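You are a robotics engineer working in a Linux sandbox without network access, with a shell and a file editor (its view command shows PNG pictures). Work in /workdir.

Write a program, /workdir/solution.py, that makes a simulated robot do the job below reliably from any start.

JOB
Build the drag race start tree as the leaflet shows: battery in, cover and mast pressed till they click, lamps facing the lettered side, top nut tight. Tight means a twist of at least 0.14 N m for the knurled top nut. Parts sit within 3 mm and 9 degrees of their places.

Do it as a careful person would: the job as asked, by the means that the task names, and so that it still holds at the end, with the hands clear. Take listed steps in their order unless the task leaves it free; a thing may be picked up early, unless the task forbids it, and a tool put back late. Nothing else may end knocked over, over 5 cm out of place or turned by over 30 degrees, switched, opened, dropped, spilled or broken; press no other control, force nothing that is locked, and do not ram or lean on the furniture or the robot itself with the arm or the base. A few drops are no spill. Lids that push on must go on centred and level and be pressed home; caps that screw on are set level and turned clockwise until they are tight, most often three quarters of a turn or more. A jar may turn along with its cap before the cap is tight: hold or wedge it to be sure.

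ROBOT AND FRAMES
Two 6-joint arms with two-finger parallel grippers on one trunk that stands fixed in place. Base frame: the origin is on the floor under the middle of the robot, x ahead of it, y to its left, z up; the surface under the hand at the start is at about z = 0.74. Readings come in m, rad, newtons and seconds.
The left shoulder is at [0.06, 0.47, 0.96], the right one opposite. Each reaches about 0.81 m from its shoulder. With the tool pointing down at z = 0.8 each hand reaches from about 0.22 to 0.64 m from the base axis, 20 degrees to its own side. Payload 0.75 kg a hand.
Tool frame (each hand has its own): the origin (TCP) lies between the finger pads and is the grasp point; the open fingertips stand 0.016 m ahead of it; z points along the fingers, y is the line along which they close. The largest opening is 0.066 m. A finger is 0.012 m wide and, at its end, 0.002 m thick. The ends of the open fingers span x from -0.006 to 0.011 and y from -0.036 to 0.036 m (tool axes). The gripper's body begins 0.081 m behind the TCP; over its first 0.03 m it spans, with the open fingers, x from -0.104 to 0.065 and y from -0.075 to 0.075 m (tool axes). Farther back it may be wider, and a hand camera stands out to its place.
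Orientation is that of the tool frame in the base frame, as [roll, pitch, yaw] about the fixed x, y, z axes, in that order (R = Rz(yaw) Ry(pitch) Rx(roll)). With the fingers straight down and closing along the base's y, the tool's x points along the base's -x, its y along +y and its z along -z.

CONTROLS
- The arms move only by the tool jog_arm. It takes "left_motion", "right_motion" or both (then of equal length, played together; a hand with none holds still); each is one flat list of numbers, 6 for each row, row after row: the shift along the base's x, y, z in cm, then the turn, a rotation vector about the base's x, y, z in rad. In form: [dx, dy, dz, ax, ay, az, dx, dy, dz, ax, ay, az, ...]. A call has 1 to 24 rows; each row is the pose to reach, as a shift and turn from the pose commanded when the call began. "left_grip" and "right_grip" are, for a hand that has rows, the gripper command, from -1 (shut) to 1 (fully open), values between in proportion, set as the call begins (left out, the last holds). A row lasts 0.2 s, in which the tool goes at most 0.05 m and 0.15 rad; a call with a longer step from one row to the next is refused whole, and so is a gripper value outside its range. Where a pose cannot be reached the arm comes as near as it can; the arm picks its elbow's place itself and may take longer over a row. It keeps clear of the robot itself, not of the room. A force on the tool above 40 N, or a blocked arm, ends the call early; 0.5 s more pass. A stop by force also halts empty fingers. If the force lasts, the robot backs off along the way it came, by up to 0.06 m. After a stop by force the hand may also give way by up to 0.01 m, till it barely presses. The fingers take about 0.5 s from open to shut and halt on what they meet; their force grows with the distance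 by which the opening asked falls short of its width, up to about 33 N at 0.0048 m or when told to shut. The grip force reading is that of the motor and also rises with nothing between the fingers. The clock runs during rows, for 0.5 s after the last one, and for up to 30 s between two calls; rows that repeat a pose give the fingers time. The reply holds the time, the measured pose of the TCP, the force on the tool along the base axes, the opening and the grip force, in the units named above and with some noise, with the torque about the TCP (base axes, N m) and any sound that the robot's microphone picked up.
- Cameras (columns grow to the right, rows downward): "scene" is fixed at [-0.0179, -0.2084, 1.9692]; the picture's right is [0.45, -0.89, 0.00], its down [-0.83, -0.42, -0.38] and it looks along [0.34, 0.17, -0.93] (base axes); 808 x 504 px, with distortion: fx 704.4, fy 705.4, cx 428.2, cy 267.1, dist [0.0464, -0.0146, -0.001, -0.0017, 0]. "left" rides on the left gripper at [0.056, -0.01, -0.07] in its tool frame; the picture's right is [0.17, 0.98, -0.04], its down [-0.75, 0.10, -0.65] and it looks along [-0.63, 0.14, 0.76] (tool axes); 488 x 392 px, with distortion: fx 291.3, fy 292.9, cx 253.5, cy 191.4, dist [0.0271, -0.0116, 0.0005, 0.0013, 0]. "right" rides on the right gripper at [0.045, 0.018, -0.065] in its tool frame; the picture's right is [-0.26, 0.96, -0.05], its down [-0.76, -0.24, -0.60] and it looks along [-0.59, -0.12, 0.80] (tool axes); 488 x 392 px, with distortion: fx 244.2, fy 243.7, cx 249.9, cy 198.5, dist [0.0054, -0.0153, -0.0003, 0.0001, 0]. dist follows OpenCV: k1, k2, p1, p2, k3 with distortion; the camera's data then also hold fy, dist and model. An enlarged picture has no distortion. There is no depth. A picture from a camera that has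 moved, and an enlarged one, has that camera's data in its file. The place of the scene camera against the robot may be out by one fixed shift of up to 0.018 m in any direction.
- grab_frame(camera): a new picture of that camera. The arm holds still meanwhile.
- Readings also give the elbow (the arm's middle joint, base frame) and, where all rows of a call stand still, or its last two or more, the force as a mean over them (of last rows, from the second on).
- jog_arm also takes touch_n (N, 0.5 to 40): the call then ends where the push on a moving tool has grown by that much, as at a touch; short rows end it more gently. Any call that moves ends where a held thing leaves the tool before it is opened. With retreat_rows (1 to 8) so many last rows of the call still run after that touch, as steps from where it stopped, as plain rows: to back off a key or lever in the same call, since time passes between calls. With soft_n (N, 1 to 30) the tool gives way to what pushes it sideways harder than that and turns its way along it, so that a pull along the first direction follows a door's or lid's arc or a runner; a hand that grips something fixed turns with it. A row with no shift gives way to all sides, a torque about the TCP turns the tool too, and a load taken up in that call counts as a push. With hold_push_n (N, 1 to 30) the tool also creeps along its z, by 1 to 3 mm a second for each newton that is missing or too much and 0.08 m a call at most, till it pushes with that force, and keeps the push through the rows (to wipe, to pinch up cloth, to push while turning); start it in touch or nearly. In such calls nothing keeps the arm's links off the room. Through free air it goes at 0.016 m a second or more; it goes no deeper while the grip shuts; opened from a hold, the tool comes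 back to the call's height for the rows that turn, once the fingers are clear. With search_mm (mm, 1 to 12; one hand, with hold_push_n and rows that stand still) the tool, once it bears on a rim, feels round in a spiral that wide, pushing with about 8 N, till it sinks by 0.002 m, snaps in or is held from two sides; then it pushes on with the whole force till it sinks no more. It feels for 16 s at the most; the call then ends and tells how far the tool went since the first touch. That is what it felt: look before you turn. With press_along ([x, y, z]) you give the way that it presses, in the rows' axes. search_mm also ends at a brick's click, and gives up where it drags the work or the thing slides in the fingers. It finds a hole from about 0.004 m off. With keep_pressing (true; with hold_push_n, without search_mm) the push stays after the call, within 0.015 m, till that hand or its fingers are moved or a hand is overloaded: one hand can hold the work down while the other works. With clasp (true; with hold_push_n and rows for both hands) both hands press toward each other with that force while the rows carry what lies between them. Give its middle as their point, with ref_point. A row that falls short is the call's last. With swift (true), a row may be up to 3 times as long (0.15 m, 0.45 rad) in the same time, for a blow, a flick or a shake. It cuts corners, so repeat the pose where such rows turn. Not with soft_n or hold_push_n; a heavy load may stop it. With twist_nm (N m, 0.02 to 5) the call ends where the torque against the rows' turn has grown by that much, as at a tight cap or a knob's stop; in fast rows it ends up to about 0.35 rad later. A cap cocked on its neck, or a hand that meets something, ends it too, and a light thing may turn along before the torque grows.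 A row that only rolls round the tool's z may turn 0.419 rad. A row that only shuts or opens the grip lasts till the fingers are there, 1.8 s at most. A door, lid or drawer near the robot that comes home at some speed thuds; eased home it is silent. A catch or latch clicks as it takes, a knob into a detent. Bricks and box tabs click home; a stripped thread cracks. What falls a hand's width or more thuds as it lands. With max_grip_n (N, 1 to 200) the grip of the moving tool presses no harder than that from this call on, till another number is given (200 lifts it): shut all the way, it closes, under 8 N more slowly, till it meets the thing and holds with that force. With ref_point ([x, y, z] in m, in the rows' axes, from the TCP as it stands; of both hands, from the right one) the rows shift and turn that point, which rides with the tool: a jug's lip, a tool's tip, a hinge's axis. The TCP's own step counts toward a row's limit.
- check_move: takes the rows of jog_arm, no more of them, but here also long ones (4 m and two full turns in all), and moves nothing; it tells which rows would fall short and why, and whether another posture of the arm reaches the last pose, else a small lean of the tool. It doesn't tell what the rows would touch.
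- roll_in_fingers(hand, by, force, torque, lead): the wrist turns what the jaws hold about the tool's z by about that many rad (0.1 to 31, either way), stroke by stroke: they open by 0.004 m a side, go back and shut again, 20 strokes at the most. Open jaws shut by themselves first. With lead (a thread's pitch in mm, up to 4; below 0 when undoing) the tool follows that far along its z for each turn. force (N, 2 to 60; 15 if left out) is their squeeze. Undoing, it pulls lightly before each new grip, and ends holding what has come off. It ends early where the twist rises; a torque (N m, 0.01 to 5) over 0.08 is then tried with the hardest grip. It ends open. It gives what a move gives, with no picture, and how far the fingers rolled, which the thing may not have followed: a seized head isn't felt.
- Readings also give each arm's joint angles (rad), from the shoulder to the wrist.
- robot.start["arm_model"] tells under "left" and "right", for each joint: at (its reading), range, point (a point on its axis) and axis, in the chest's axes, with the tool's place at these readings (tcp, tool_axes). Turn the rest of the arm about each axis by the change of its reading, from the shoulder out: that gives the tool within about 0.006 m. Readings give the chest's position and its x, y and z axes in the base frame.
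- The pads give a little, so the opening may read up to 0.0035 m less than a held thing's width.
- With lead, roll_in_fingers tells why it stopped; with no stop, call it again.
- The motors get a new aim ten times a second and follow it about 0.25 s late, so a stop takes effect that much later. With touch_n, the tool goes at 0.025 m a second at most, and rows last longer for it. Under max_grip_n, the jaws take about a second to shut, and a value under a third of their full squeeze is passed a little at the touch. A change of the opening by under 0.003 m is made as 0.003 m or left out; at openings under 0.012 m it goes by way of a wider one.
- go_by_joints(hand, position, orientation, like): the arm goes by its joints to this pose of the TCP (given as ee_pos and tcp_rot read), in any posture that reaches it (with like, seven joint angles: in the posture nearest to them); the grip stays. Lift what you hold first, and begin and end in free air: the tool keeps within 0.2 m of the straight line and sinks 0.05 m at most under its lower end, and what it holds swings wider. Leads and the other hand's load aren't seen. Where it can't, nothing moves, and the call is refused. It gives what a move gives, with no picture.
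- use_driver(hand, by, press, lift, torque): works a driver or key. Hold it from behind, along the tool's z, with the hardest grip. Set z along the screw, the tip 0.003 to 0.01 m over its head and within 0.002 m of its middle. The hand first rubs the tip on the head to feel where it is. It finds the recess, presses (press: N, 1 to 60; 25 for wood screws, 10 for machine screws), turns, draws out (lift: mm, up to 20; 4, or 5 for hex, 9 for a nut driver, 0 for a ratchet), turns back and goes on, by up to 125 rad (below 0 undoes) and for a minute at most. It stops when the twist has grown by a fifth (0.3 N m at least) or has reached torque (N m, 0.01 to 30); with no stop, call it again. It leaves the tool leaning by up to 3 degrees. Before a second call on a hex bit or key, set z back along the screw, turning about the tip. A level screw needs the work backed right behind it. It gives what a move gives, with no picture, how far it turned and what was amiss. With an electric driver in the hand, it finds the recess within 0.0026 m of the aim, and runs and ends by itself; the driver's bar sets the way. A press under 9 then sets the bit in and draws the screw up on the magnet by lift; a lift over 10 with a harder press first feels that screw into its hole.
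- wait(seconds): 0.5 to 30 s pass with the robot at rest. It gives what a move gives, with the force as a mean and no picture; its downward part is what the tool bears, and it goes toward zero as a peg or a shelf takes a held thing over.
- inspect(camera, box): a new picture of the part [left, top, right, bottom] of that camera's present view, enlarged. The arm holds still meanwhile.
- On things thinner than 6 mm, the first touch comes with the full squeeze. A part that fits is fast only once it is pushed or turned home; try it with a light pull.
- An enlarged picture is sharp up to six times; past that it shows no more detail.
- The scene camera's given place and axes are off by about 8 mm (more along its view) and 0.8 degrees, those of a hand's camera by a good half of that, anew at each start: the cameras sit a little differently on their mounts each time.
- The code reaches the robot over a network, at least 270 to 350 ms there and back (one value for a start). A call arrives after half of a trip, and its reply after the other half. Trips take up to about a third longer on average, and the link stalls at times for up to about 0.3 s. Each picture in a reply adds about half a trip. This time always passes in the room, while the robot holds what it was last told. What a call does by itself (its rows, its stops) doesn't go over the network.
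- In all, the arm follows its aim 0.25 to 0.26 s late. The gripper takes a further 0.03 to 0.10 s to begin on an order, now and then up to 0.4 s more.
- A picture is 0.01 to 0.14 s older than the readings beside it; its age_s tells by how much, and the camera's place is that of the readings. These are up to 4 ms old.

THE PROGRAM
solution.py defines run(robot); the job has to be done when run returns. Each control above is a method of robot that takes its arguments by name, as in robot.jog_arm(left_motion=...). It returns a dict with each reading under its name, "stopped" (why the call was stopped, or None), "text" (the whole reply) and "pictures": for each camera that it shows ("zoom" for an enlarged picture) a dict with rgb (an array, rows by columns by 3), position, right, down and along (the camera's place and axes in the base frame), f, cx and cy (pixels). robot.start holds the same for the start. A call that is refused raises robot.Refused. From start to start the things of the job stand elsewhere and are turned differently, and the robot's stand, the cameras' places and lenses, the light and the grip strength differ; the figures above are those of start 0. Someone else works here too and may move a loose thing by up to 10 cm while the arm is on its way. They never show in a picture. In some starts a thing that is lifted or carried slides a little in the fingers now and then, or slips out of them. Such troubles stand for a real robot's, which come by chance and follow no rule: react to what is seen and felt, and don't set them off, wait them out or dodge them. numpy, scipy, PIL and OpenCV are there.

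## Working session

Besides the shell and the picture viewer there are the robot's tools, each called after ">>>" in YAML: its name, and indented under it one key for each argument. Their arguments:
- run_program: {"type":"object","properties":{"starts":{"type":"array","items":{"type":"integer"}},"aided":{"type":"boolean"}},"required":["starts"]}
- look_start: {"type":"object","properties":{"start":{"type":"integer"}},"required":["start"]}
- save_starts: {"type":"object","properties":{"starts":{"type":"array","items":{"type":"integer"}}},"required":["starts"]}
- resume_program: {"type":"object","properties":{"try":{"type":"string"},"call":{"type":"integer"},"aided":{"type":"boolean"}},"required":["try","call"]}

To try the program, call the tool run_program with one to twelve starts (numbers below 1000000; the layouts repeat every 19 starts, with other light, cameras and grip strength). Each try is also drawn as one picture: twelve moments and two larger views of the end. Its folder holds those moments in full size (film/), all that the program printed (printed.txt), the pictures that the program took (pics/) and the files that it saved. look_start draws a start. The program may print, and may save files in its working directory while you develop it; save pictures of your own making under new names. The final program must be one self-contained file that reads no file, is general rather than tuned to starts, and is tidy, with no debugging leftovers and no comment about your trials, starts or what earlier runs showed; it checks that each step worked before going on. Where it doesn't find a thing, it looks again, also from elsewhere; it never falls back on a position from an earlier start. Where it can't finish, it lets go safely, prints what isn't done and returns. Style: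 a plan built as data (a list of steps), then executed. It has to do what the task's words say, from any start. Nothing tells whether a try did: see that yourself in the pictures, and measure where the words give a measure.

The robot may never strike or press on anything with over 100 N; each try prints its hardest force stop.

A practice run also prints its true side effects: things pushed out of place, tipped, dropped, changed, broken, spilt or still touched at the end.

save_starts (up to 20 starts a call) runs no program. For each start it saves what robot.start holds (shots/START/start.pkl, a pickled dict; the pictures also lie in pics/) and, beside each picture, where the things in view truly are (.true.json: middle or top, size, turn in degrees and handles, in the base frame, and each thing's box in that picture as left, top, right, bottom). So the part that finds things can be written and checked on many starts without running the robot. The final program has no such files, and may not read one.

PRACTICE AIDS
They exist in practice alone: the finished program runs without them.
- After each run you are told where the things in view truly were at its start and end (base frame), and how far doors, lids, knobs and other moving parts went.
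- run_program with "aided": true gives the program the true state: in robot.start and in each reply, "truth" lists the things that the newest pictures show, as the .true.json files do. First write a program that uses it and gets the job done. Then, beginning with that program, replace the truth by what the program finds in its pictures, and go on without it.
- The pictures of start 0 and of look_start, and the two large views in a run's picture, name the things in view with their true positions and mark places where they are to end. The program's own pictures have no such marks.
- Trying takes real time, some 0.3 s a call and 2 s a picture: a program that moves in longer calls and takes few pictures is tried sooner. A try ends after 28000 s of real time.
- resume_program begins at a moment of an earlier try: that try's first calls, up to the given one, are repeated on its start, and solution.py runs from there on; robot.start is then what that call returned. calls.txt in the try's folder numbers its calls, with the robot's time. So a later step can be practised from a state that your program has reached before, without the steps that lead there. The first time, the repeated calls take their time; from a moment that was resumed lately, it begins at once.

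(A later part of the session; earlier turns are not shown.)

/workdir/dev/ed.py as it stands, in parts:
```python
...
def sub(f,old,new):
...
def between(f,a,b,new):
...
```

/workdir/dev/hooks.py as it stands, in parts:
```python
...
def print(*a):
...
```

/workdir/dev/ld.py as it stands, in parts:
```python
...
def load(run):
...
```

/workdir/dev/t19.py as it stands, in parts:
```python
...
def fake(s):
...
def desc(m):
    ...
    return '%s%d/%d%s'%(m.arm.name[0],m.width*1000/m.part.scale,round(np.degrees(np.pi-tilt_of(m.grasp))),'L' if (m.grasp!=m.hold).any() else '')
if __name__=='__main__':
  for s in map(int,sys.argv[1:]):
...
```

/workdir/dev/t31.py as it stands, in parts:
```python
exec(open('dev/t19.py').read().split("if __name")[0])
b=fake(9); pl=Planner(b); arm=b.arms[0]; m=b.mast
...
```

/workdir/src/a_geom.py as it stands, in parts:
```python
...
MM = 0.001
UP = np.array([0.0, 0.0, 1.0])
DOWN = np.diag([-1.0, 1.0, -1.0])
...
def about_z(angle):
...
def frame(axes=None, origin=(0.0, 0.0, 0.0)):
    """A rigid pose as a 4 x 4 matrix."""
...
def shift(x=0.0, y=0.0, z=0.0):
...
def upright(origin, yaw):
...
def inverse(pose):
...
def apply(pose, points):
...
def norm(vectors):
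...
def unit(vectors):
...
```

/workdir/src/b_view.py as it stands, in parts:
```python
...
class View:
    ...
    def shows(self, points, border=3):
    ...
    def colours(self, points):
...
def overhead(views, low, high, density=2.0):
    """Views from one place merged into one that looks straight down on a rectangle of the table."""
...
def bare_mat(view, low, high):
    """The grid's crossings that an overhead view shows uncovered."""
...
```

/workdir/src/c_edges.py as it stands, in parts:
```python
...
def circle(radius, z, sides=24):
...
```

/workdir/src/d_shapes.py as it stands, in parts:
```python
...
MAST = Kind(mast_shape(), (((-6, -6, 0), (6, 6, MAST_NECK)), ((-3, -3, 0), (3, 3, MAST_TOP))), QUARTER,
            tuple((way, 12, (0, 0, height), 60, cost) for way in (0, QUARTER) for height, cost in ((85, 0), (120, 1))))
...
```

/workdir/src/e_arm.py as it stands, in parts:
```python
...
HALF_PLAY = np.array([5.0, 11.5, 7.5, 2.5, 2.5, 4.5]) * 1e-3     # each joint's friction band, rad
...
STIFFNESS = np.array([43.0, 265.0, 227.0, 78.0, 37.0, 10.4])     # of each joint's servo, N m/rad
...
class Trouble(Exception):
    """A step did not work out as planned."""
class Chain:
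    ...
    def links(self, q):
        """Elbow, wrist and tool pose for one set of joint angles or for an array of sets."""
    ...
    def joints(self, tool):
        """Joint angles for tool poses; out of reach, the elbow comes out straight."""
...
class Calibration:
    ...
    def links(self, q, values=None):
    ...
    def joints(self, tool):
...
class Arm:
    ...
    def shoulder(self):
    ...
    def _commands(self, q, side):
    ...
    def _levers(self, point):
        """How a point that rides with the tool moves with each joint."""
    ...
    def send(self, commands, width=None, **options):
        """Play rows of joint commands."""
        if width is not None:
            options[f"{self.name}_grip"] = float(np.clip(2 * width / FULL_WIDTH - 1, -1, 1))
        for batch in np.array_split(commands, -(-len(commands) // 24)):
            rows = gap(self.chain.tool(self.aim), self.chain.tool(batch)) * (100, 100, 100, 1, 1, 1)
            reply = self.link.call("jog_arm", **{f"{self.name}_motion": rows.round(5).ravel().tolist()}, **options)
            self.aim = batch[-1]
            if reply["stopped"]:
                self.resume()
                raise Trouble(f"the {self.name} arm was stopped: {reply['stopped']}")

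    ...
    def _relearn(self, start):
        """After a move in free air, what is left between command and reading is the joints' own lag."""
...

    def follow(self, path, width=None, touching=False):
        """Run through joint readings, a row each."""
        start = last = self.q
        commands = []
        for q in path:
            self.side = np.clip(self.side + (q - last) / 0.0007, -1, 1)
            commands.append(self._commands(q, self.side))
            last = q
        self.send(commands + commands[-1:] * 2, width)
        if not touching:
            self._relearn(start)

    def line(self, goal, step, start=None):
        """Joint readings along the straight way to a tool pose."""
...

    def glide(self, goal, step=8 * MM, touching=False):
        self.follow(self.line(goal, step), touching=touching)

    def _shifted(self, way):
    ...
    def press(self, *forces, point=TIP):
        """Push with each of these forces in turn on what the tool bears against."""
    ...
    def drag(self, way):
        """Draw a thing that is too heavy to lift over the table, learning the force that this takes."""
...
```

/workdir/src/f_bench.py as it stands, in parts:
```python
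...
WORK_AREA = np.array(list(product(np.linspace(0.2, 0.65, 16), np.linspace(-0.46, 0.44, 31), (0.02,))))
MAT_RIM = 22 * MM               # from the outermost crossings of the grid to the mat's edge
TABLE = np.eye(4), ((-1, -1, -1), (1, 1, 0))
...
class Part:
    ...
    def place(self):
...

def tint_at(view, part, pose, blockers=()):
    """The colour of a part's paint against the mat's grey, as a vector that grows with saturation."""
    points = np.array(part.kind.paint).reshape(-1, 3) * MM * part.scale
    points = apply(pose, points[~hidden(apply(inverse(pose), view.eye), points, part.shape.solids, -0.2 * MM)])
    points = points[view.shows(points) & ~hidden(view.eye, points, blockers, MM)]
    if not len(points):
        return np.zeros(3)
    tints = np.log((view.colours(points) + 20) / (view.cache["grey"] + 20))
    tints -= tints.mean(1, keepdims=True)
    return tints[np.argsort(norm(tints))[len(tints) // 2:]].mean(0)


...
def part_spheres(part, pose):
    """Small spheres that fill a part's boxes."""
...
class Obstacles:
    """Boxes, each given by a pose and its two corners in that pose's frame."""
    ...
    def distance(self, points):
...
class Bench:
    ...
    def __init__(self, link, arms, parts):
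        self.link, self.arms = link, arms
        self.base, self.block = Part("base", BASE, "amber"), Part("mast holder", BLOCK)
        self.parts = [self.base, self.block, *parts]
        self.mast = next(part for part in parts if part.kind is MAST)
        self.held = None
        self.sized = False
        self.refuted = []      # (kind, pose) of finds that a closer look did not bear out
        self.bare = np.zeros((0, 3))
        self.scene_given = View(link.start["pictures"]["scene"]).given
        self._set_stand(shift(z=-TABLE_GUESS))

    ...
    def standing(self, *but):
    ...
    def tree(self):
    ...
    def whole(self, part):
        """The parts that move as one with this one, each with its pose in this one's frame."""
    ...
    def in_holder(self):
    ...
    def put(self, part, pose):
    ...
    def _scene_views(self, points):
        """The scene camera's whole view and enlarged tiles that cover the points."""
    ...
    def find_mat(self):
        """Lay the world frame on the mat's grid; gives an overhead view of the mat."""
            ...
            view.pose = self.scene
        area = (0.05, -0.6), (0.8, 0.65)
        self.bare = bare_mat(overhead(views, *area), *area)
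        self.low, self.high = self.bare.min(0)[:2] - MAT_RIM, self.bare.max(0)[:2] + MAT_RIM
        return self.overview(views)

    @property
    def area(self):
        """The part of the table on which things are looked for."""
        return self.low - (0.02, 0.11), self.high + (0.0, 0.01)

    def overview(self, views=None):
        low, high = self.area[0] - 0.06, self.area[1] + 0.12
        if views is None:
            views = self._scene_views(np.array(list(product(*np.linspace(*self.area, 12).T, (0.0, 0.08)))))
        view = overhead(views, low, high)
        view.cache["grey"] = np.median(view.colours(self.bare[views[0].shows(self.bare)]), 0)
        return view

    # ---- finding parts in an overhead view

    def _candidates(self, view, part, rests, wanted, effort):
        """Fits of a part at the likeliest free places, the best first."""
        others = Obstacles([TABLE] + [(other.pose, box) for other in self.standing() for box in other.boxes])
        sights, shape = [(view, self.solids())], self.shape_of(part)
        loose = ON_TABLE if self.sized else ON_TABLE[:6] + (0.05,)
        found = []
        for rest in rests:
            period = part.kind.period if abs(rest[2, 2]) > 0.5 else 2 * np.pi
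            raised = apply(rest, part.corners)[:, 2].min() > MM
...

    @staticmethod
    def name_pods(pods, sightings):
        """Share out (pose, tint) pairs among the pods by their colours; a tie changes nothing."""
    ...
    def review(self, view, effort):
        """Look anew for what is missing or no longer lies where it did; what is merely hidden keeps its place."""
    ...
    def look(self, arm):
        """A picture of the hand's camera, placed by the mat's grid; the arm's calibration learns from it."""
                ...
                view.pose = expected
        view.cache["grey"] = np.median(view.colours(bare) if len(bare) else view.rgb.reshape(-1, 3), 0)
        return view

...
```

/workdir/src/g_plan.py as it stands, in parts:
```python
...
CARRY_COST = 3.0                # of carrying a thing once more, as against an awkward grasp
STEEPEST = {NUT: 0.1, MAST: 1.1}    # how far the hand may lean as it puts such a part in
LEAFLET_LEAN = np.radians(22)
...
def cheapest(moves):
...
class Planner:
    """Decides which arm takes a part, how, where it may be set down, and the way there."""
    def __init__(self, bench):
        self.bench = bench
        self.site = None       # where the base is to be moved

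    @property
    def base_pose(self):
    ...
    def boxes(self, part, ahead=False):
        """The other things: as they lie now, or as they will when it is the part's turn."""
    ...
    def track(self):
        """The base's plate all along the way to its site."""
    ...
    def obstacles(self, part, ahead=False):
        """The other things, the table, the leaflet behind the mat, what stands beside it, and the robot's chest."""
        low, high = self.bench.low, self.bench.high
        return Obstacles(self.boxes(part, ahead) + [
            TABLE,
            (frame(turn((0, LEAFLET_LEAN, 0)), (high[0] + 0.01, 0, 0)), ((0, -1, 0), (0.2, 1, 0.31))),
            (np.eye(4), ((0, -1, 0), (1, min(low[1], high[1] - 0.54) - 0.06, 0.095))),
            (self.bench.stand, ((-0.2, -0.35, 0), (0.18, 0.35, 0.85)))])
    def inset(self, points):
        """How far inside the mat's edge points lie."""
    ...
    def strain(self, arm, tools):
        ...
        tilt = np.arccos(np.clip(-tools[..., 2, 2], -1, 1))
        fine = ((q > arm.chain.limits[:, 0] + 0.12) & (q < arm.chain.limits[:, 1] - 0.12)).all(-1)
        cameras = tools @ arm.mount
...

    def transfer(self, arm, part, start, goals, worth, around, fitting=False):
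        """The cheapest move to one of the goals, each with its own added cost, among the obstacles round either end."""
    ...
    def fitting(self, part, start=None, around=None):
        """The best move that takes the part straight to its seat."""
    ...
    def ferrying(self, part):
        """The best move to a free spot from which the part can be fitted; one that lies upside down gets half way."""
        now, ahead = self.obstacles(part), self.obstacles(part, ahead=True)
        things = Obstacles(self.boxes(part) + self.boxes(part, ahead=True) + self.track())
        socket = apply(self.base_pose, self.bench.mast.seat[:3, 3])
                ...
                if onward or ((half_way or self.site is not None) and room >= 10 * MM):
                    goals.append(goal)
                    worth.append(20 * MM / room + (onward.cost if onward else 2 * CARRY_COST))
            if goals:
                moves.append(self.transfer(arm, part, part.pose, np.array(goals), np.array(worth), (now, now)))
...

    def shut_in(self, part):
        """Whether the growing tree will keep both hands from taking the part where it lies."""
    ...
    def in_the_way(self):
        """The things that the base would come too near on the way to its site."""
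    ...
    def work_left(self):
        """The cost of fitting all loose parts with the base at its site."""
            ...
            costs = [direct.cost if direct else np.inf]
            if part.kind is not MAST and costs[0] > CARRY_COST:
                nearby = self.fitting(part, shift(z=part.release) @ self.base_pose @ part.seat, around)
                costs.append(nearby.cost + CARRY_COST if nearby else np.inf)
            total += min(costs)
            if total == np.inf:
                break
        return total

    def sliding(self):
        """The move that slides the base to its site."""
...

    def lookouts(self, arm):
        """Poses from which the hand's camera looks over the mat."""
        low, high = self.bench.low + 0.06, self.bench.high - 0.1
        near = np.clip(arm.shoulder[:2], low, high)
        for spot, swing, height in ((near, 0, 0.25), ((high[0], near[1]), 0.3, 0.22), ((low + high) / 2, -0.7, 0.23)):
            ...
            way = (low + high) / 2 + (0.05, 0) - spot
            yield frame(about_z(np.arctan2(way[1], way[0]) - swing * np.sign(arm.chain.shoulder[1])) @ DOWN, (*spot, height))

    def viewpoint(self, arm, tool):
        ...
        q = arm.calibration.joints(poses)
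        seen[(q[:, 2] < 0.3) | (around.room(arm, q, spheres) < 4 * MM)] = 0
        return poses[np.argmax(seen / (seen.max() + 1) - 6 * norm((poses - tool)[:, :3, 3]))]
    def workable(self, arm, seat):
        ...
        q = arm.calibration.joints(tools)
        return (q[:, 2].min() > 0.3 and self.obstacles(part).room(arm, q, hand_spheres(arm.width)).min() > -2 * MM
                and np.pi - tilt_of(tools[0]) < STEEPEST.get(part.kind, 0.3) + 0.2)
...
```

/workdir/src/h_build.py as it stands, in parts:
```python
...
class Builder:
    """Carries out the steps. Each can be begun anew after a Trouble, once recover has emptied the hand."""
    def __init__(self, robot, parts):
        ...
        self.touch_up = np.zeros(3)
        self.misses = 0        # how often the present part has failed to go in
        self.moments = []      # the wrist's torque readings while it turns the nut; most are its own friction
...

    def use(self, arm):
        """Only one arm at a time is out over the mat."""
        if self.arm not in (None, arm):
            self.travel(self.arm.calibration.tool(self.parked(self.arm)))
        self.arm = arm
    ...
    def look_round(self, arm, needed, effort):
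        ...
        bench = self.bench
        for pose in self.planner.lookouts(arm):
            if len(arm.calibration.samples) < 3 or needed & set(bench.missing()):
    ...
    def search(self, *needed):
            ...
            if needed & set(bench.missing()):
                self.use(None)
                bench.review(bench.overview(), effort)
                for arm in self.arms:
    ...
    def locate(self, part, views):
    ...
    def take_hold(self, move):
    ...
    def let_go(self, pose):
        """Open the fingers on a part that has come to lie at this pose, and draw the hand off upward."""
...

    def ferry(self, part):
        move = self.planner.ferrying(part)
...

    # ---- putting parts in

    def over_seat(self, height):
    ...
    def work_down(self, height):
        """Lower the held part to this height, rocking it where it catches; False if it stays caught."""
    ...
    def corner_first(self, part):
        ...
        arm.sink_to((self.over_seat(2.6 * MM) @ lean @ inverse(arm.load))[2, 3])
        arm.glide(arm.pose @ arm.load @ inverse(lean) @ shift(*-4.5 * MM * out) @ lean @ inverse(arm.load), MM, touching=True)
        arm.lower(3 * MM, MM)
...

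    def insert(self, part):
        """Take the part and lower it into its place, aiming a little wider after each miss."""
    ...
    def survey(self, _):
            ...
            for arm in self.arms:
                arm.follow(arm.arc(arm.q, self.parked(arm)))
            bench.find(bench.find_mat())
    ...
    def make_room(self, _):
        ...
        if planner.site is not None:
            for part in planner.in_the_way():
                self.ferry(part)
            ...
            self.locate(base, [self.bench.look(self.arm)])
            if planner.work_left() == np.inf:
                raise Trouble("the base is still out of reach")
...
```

```bash
cd /workdir && cp -r src tmp/src_027 && cat > tmp/e.py <<'E'
exec(open('dev/ed.py').read())
# ---- mat
sub('src/f_bench.py','''MAT_RIM = 22 * MM ''','''MAT_SIZE = np.array([0.294, 0.544])
MAT_RIM = 22 * MM ''')
sub('src/f_bench.py','''        area = (0.05, -0.6), (0.8, 0.65)
        self.bare = bare_mat(overhead(views, *area), *area)
        self.low, self.high = self.bare.min(0)[:2] - MAT_RIM, self.bare.max(0)[:2] + MAT_RIM
        return self.overview(views)

    @property
    def area(self):
        """The part of the table on which things are looked for."""
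        return self.low - (0.02, 0.11), self.high + (0.0, 0.01)

    def overview(self, views=None):
        low, high = self.area[0] - 0.06, self.area[1] + 0.12
        if views is None:
            views = self._scene_views(np.array(list(product(*np.linspace(*self.area, 12).T, (0.0, 0.08)))))
        view = overhead(views, low, high)
        view.cache["grey"] = np.median(view.colours(self.bare[views[0].shows(self.bare)]), 0)
        return view
''','''        return self.overview(views)

    @property
    def unseen(self):
        """How much of the mat's depth and width has not been seen yet."""
        return np.maximum(MAT_SIZE - (self.high - self.low), 0)

    @property
    def area(self):
        """The part of the table on which things are looked for."""
        return self.low - self.unseen - (0.02, 0.11), self.high + self.unseen + (0.0, 0.01)

    def overview(self, views=None):
        if views is None:
            views = self._scene_views(np.array(list(product(*np.linspace(*self.area, 12).T, (0.0, 0.08)))))
        if self.unseen.max() > 5 * MM:
            table = (0.05, -0.6), (0.8, 0.65)
            self.bare = np.unique(np.vstack([self.bare, bare_mat(overhead(views, *table), *table)]), axis=0)
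            if not len(self.bare):
                raise Trouble("the mat is not to be seen")
            self.low, self.high = self.bare.min(0)[:2] - MAT_RIM, self.bare.max(0)[:2] + MAT_RIM
        view = overhead(views, self.area[0] - 0.06, self.area[1] + 0.12)
        view.cache["grey"] = grey_of(view, self.bare[views[0].shows(self.bare)])
        return view
''')
sub('src/f_bench.py','''        view.cache["grey"] = np.median(view.colours(bare) if len(bare) else view.rgb.reshape(-1, 3), 0)
''','''        view.cache["grey"] = grey_of(view, bare)
''')
sub('src/f_bench.py','''def tint_at(''','''def grey_of(view, bare):
    return np.median(view.colours(bare) if len(bare) else view.rgb.reshape(-1, 3), 0)


def tint_at(''')
sub('src/f_bench.py','''        self.bare = np.zeros((0, 3))
''','''        self.bare = np.zeros((0, 3))              # the grid's crossings that have been seen
        self.low = self.high = np.zeros(2)        # and the corners of the mat as far as they tell
''')
# ---- arm
sub('src/e_arm.py','''        for batch in np.array_split(''','''        commands = np.clip(np.unwrap([self.aim, *commands], axis=0)[1:], *self.chain.limits.T)
        for batch in np.array_split(''')
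sub('src/e_arm.py','''    def follow(self, path, width=None, touching=False):''','''    def follow(self, path, width=None):''')
sub('src/e_arm.py','''        if not touching:
            self._relearn(start)
''','''        self._relearn(start)
''')
sub('src/e_arm.py','''    def glide(self, goal, step=8 * MM, touching=False):
        self.follow(self.line(goal, step), touching=touching)
''','''    def glide(self, goal, step=8 * MM):
        self.follow(self.line(goal, step))

    def rub(self, goal, force, point):
        """Glide slowly to a pose while a point that rides with the tool pushes with a force."""
        path, give = self.line(goal, MM), self._levers(point) @ force / STIFFNESS
        self.side = np.clip((path[-1] - self.q) / 0.01 + give / HALF_PLAY, -1, 1)
        commands = self._commands(path, self.side) + give
        self.send([*commands, commands[-1], commands[-1]])
''')
# ---- planner
sub('src/g_plan.py','''STEEPEST = ''','''NUDGE = 35 * MM                 # the mast's holder may be drawn this far from its place
STEEPEST = ''')
sub('src/g_plan.py','''        self.site = None       # where the base is to be moved
''','''        self.site = None            # where the base is to be moved
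        self.holder_home = None     # where the mast's holder first stood
''')
sub('src/g_plan.py','''        low, high = self.bench.low, self.bench.high
        return Obstacles(''','''        low, high = self.bench.low - self.bench.unseen, self.bench.high
        beside = min([low[1] - 0.06] + [other.place[1] - 0.07 for other in self.bench.parts if other.pose is not None])
        return Obstacles(''')
sub('src/g_plan.py','''min(low[1], high[1] - 0.54) - 0.06, 0.095''','''beside, 0.095''')
between('src/g_plan.py','''        fine = ((q > arm.chain.limits''','''    def transfer(''','''        play = np.minimum(q - arm.chain.limits[:, 0], arm.chain.limits[:, 1] - q).min(-1)
        cameras = tools @ arm.mount
        sight = unit(cameras[..., :3, 2] - 0.25 * cameras[..., :3, 1])      # over the fingers
        spot = cameras[..., :3, 3] - sight * cameras[..., 2:3, 3] / np.minimum(sight[..., 2:], -0.1)
        fine = (play > 0.08) & (q[..., 2] > 0.28) & (q[..., 4] > 0.18) & (tilt < 1.25) & (sight[..., 2] < -0.2)
        cost = (2 * tilt + 5 * tilt ** 2 + 0.1 * np.abs(q[..., 5]) + 0.5 * np.clip(-self.inset(spot) / 0.05, 0, 1)
                + sum(weight * np.maximum(excess, 0) for weight, excess in (
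                    (1.5, 0.9 - q[..., 2]), (30, 0.45 - q[..., 2]), (20, 0.35 - q[..., 4]), (8, np.abs(q[..., 3]) - 1.5),
                    (6, 0.45 - play), (8, sight[..., 2] + 0.85))))
        return np.where(fine, cost, np.inf)

''')
sub('src/g_plan.py','''        now, ahead = self.obstacles(part), self.obstacles(part, ahead=True)
''','''        if part is self.bench.mast and self.bench.in_holder():
            return self.nudging()
        now, ahead = self.obstacles(part), self.obstacles(part, ahead=True)
''')
sub('src/g_plan.py','''                    goals.append(goal)
                    worth.append(20 * MM / room + (onward.cost if onward else 2 * CARRY_COST))
''','''                    goals += list(goal @ part.twins)
                    worth += [20 * MM / room + (onward.cost if onward else 4 * CARRY_COST)] * len(part.twins)
''')
sub('src/g_plan.py','''    def shut_in(self''','''    def nudging(self, ahead=False):
        """The best move that draws the mast a little way over the mat, holder and all."""
        bench, mast, block = self.bench, self.bench.mast, self.bench.block
        if self.holder_home is None:
            self.holder_home = block.place
        around = self.obstacles(mast, ahead)
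        things = Obstacles([entry for entry in self.boxes(mast, ahead) if entry[0] is not block.pose] + self.track())
        goals, worth = [], []
        for way in circle(NUDGE, 0, 12) + self.holder_home - block.place:
            points = part_spheres(block, block.pose)[:, :3] + np.linspace(0, way, 5)[:, None]
            room = np.minimum(things.distance(points), self.inset(points)).min(1)
            if norm(way) > 15 * MM and room[-1] > 6 * MM and room.min() > min(room[0] - MM, 6 * MM):
                onward = self.fitting(mast, shift(*way) @ mast.pose)
                goals.append(shift(*way) @ mast.pose)
                worth.append(20 * MM / room[-1] + (onward.cost if onward else 10 * CARRY_COST))
        return cheapest(self.transfer(arm, mast, mast.pose, np.array(goals), np.array(worth), (around, around))
                        for arm in bench.arms if goals)

    def unblocking(self, part):
        """A move that takes away one of the things next to a part."""
        others = self.bench.standing(part, self.bench.block, *self.bench.tree())
        for away, _, other in sorted((norm((other.place - part.place)[:2]), k, other) for k, other in enumerate(others)):
            move = self.ferrying(other) if away < 0.09 else None
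            if move is not None:
                return move
        return None

    def shut_in(self''')
sub('src/g_plan.py','''            if part.kind is not MAST and costs[0] > CARRY_COST:
                nearby = self.fitting(part, shift(z=part.release) @ self.base_pose @ part.seat, around)
                costs.append(nearby.cost + CARRY_COST if nearby else np.inf)
''','''            if part.kind is not MAST and costs[0] > CARRY_COST:
                nearby = self.fitting(part, shift(z=part.release) @ self.base_pose @ part.seat, around)
                costs.append(nearby.cost + CARRY_COST if nearby else np.inf)
            elif part.kind is MAST and costs[0] > 2 * CARRY_COST and self.bench.in_holder():
                nudge = self.nudging(ahead=True)
                costs.append(nudge.cost + CARRY_COST if nudge else np.inf)
''')
sub('src/g_plan.py','''        low, high = self.bench.low + 0.06, self.bench.high - 0.1
''','''        unseen = self.bench.unseen * (0, 1)
        low, high = self.bench.low - unseen + 0.06, self.bench.high + unseen - 0.1
''')
sub('src/g_plan.py','''    def lookouts(self, arm):
        """Poses from which the hand's camera looks over the mat."""
''','''    def parking(self, arm):
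        """A posture beside the robot in which the arm hides little of the table from the scene camera."""
        side, eye = np.sign(arm.chain.shoulder[1]), self.bench.scene_given[:3, 3]
        q = arm.chain.joints(np.array([upright(arm.chain.shoulder, side * heading) @ frame(DOWN, (reach, 0, rise))
                                       for heading, reach, rise in product((1.4, 1.9), (0.31, 0.22), (0.07, 0.24))]))
        elbows, wrists, tools = arm.chain.links(q)
        bones = np.linspace([arm.chain.shoulder + 0 * elbows, elbows, wrists], [elbows, wrists, tools[:, :3, 3]], 6) - eye
        along = np.maximum(bones @ unit(WORK_AREA - eye).T, 0)
        covered = (norm(bones)[..., None] ** 2 - along ** 2 < 0.08 ** 2).any((0, 1)).mean(1)
        return q[np.argmin(covered + 0.02 * np.arange(len(q)))]

    def lookouts(self, arm, skew):
        """Poses from which the hand's camera looks over the mat, all turned by the skew."""
''')
sub('src/g_plan.py','''            yield frame(about_z(np.arctan2(way[1], way[0]) - swing * np.sign(arm.chain.shoulder[1])) @ DOWN, (*spot, height))
''','''            heading = np.arctan2(way[1], way[0]) - (swing - skew) * np.sign(arm.chain.shoulder[1])
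            yield frame(about_z(heading) @ DOWN, (*spot, height))
''')
sub('src/g_plan.py','''seen[(q[:, 2] < 0.3) |''','''seen[(q[:, 2] < 0.22) |''')
sub('src/g_plan.py','''(q[:, 2].min() > 0.3 and''','''(q[:, 2].min() > 0.22 and''')
# ---- builder
between('src/h_build.py','''    @staticmethod
    def parked(arm):''','''    def use(self''','')
sub('src/h_build.py','self.parked(self.arm)','self.planner.parking(self.arm)')
sub('src/h_build.py','self.parked(arm)','self.planner.parking(arm)')
sub('src/h_build.py','''        for pose in self.planner.lookouts(arm):''','''        for pose in self.planner.lookouts(arm, (0.8 * self.rounds) % 2.0):''')
sub('src/h_build.py','''                self.use(None)
                bench.review(''','''                self.rounds += 1
                self.use(None)
                bench.review(''')
sub('src/h_build.py','''        self.misses = 0        # how''','''        self.rounds = 0        # how often the mat has been searched
        self.misses = 0        # how''')
between('src/h_build.py','''    def ferry(self, part):''','''    # ---- putting parts in''','''    def slide(self, move):
        """Draw the base, or the mast with its holder, over the mat."""
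        bench = self.bench
        self.take_hold(move)
        way = (move.goal - move.part.pose)[:3, 3]
        ends = [(part, shift(*way) @ part.pose) for part, _ in bench.whole(bench.block if move.part.kind is MAST else bench.base)]
        for part, _ in ends:
            part.pose = None
        self.arm.drag(way)
        for part, pose in ends:
            part.pose = pose
        self.let_go(move.part.pose)
        self.locate(move.part, [bench.look(self.arm)])

    def ferry(self, part, move=None):
        """Bring a part to a better place, or else clear a thing away that keeps the fingers from it."""
        move = move or self.planner.ferrying(part) or self.planner.unblocking(part)
        if move is None:
            self.bench.put(part, None)
            raise Trouble(f"no way was found to bring the {part.name} within reach")
        if move.part.kind is MAST and self.bench.in_holder():
            self.slide(move)
        else:
            self.pick(move)
            self.set_down(move.goal)
        self.search(part, move.part)

    def fetch(self, part):
        """Take the part in a grasp with which it can be fitted."""
        for ferried in range(5):
            move, detour = self.planner.fitting(part), None
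            if move is not None and move.cost > 2 * CARRY_COST and not ferried:
                detour = self.planner.ferrying(part)
            if move is not None and (detour is None or move.cost < detour.cost + CARRY_COST):
                self.twin = inverse(self.bench.base.pose) @ move.goal
                return self.pick(move)
            self.ferry(part, detour)
        raise Trouble(f"the {part.name} cannot be grasped")

''')
between('src/h_build.py','''        arm.glide(arm.pose @ arm.load @ inverse(lean)''','''    def insert(''','''        draw, hook = -1.8 * self.over_seat(0)[:3, :3] @ out, apply(arm.load, corner)
        arm.press(draw / 2, draw, point=hook)
        arm.rub(arm.pose @ arm.load @ inverse(lean) @ inverse(arm.load), draw - UP, hook)
        arm.press(draw / 2 - 3 * UP, point=arm.load[:3, 3])
        return self.height < 2.8 * MM or self.work_down(1.3 * MM)

''')
between('src/h_build.py','''            for part in planner.in_the_way():''','''            if planner.work_left() == np.inf:''','''            for _ in self.bench.parts:
                if planner.in_the_way():
                    self.ferry(planner.in_the_way()[0])
            move, planner.site = None if planner.in_the_way() else planner.sliding(), None
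            if move is None:
                raise Trouble("there is no room to slide the base")
            self.slide(move)
''')
E
python3 tmp/e.py && cat > dev/t35.py <<'E'
# offline stress test of the planner with the builder's own logic: t35.py seed0 count [layouts...]
exec(open('dev/t19.py').read().split("if __name__")[0])
def trial(s,seed,moved=True):
    rng=np.random.default_rng(seed); bench=fake(s); o=[]
    b=Builder.__new__(Builder); b.bench=bench; b.planner=Planner(bench); b.arms=bench.arms
    for a in b.arms:
        v=a.calibration.values; v[12:18]=rng.normal(0,0.02,6)*(0,1,1,1,1,0); v[18:]=(0,0.015,0.015,0.01,0.01,0); v[2]=rng.uniform(-.01,.01)
    victim=[bench.parts[rng.choice([2,3,5,6,7,8,9,10,11,11])] if moved else None]
    def disturb(p):
        if p is not victim[0]: return
        victim[0]=None; things=Obstacles(b.planner.boxes(p))
        for _ in range(300):
            a=rng.uniform(0,6.28); g=shift(*rng.uniform(.05,.1)*np.array([np.cos(a),np.sin(a)]))@p.pose; pts=part_spheres(p,g)[:,:3]; c=apply(g,p.middle)
            if things.distance(pts).min()>0.008 and (pts[:,:2]>bench.low-(0.02,0.1)).all() and (pts[:,:2]<bench.high).all() and min(norm((c-x.shoulder)[:2]) for x in b.arms)<0.73:
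                p.pose=g; o.append('MOVED:%s(%d,%d r%d)'%(p.name,*(c[:2]-bench.low)*1000,1000*min(norm((c-x.shoulder)[:2]) for x in b.arms))); raise Trouble('moved')
    last={}
    def search(*a):
        for p in bench.parts:
            if p.pose is None: p.pose=last[p]
            last[p]=p.pose
    def pick(m): disturb(m.part); b.move=m
    def set_down(g): o.append('F:'+b.move.part.name[:3]+' '+desc(b.move)); b.move.part.pose=g
    def slide(m):
        w=(m.goal-m.part.pose)[:3,3]; o.append('S:%s %s %s'%(m.part.name,np.round(w[:2]*1000).astype(int),desc(m))); p=bench.block if m.part.kind is MAST else bench.base; bench.put(p,shift(*w)@p.pose)
    b.search,b.pick,b.set_down,b.slide=search,pick,set_down,slide
    def fit_(b,p): search(); b.fetch(p); o.append(desc(b.move)+('!%d'%b.move.cost if b.move.cost>6 else '')); p.seated=True; bench.put(bench.base,bench.base.pose)
    for act,p in [(Builder.make_room,None)]+[(fit_,p) for p in bench.parts[2:]]:
        for k in range(3):
            try: act(b,p); break
            except Trouble as t: o.append('<%s>'%str(t)[:12]) if str(t)!='moved' else 0
        else: return False,o
        if p is None: o.append('||')
    return True,o
if __name__=='__main__':
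    s0,n=int(sys.argv[1]),int(sys.argv[2]); Ls=list(map(int,sys.argv[3:])) or range(19)
    for seed in range(s0,s0+abs(n)):
        for s in Ls:
            t0=time.time(); ok,o=trial(s,seed*100+s,n>0); print('ok' if ok else 'FAIL',s,seed,'%.0fs'%(time.time()-t0),' '.join(o),flush=True)
E
export OMP_NUM_THREADS=1; (python3 dev/t35.py 1 -1 0 1 2 3 4 5 6 7 8 9 > tmp/a.txt 2>&1 & python3 dev/t35.py 1 -1 10 11 12 13 14 15 16 17 18 > tmp/b.txt 2>&1; wait); cat tmp/a.txt tmp/b.txt | sed 's/\/0//g; s/22//g' | cut -c1-170
```

```text
ok 0 1 13s F:bat r48/11L || r26 r39/15!7 r12/15 F:red l r/15 F:gre l/15 r F:amb l r/15 r F:amb l/15 r F:whi l r F:nut r27/15 r27
ok 1 1 13s || r26 r39 r12 r/15 r r/15 r r r r27
ok 2 1 11s F:cov r39/15 F:amb r S:base [-120  -90] l28/30 || F:bat l26 r26 r39 r12 l/15!9 F:gre l r F:amb l r r r F:whi l r F:nut l26 r26
ok 3 1 11s F:cov r39 F:whi r F:nut r27/15 F:nut r27 S:base [-75 -75] r28/15 || F:bat l26 r26/15 r39 r12 r r/15 F:amb l r F:amb l r F:amb l r r r27
ok 4 1 10s || l26 F:cov r39 l39 l12/45!12 l/15 l l l l l/15!6 F:nut r27/15 l27
ok 5 1 19s || F:bat l26 r26 r39 r12 r F:gre l/15 r r r/15 r F:whi l/15 r F:nut r27/15 r27
ok 6 1 12s || r26/15 r39 r12 r r/15 r F:amb l58/30 r r r58 r27
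ok 7 1 13s || F:bat l26/30 r26 r39 r12 r r/15 r/15 r/15 r r F:nut r27/15 r27
ok 8 1 13s F:bat r26 F:amb r S:base [ -75 -120] l28/30 || r26 F:cov l39/19L r39 r12 F:red l r F:gre l r r F:amb l r r F:whi l r F:nut l27 r27
ok 9 1 7s || l26 F:cov l39/32L l39 S:mast [-30  17] r12/15 l12/45!11 F:red r l l l l l l F:nut l27/15 l27
ok 10 1 8s F:cov r39 F:whi r S:base [-75 -75] r28/15 || F:bat l26 r26/15 r39 r12 F:red l r r58/15!8 F:amb l r r F:amb l r r r27
ok 11 1 9s F:cov r39/15 F:amb r S:base [-135  -60] r28/45 || F:bat l26 r26 r39 r12 F:red l r r F:amb l r r F:amb l r F:whi l r r27
ok 12 1 14s || r26 r39 r12 r r r r r F:whi l r F:nut l27/15 r27
ok 13 1 6s S:base [-45 -45] r28 || r26 F:cov r61/15 r39 r12 r F:gre l r r58 r r r F:nut l27 r27
ok 14 1 15s F:cov r39 S:base [-45   0] r28 || r26 r39 r12 F:red l r F:gre l r F:amb l r F:amb l/15 r F:amb l/15 r r r27
FAIL 15 1 15s F:bat r26 F:amb r F:amb r F:amb r F:amb r F:amb r F:amb r F:amb r F:amb r F:amb r F:amb r F:amb r <there is no > F:amb r F:amb r F:amb r F:amb r F:amb r F:a
ok 16 1 14s || r26 r39/15 r12 r F:gre l r r r r r F:nut r27/15 r27
ok 17 1 9s F:amb r F:whi r F:nut r27 S:base [ -60 -120] l28/15 || F:bat l26 r26 r39 r12 F:red l r r r58 r F:amb l r r r27
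ok 18 1 9s F:red r S:base [-75 -45] r28/15 || l26/15 r39/15 r12 r l58/15!7 l58/15!6 r l58/15!7 l58/15 F:nut l27 r27
```

```bash
cd /workdir && wc -l src/*.py dev/*.py | tail -70
```

```text
    86 src/a_geom.py
   187 src/b_view.py
   286 src/c_edges.py
   153 src/d_shapes.py
   340 src/e_arm.py
   412 src/f_bench.py
   337 src/g_plan.py
   411 src/h_build.py
    51 src/i_run.py
    12 dev/common.py
    10 dev/e1.py
    14 dev/e2.py
     5 dev/ed.py
   125 dev/hooks.py
    19 dev/lay.py
    14 dev/ld.py
    16 dev/mont.py
    22 dev/overview.py
    14 dev/overview2.py
    48 dev/pshapes.py
    24 dev/rs.py
    17 dev/t1.py
    19 dev/t10.py
    30 dev/t11.py
    25 dev/t12.py
    15 dev/t13.py
     9 dev/t14.py
    24 dev/t15.py
    28 dev/t16.py
    19 dev/t17.py
    10 dev/t18.py
    42 dev/t19.py
    27 dev/t2.py
    14 dev/t20.py
    18 dev/t21.py
    14 dev/t22.py
     6 dev/t23.py
    12 dev/t24.py
    14 dev/t25.py
     6 dev/t26.py
    19 dev/t3.py
    28 dev/t30.py
     9 dev/t31.py
    27 dev/t32.py
    10 dev/t33.py
    15 dev/t34.py
    38 dev/t35.py
     9 dev/t4.py
    12 dev/t5.py
    21 dev/t6.py
    19 dev/t7.py
    66 dev/t8.py
    66 dev/t9.py
    47 dev/t_chain.py
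    22 dev/t_kin.py
   101 dev/t_view.py
    28 dev/x1.py
    26 dev/x2.py
    50 dev/x3.py
    37 dev/x4.py
    70 dev/x5.py
    10 dev/x6.py
    18 dev/x7.py
    49 dev/xlib.py
  3732 total
```

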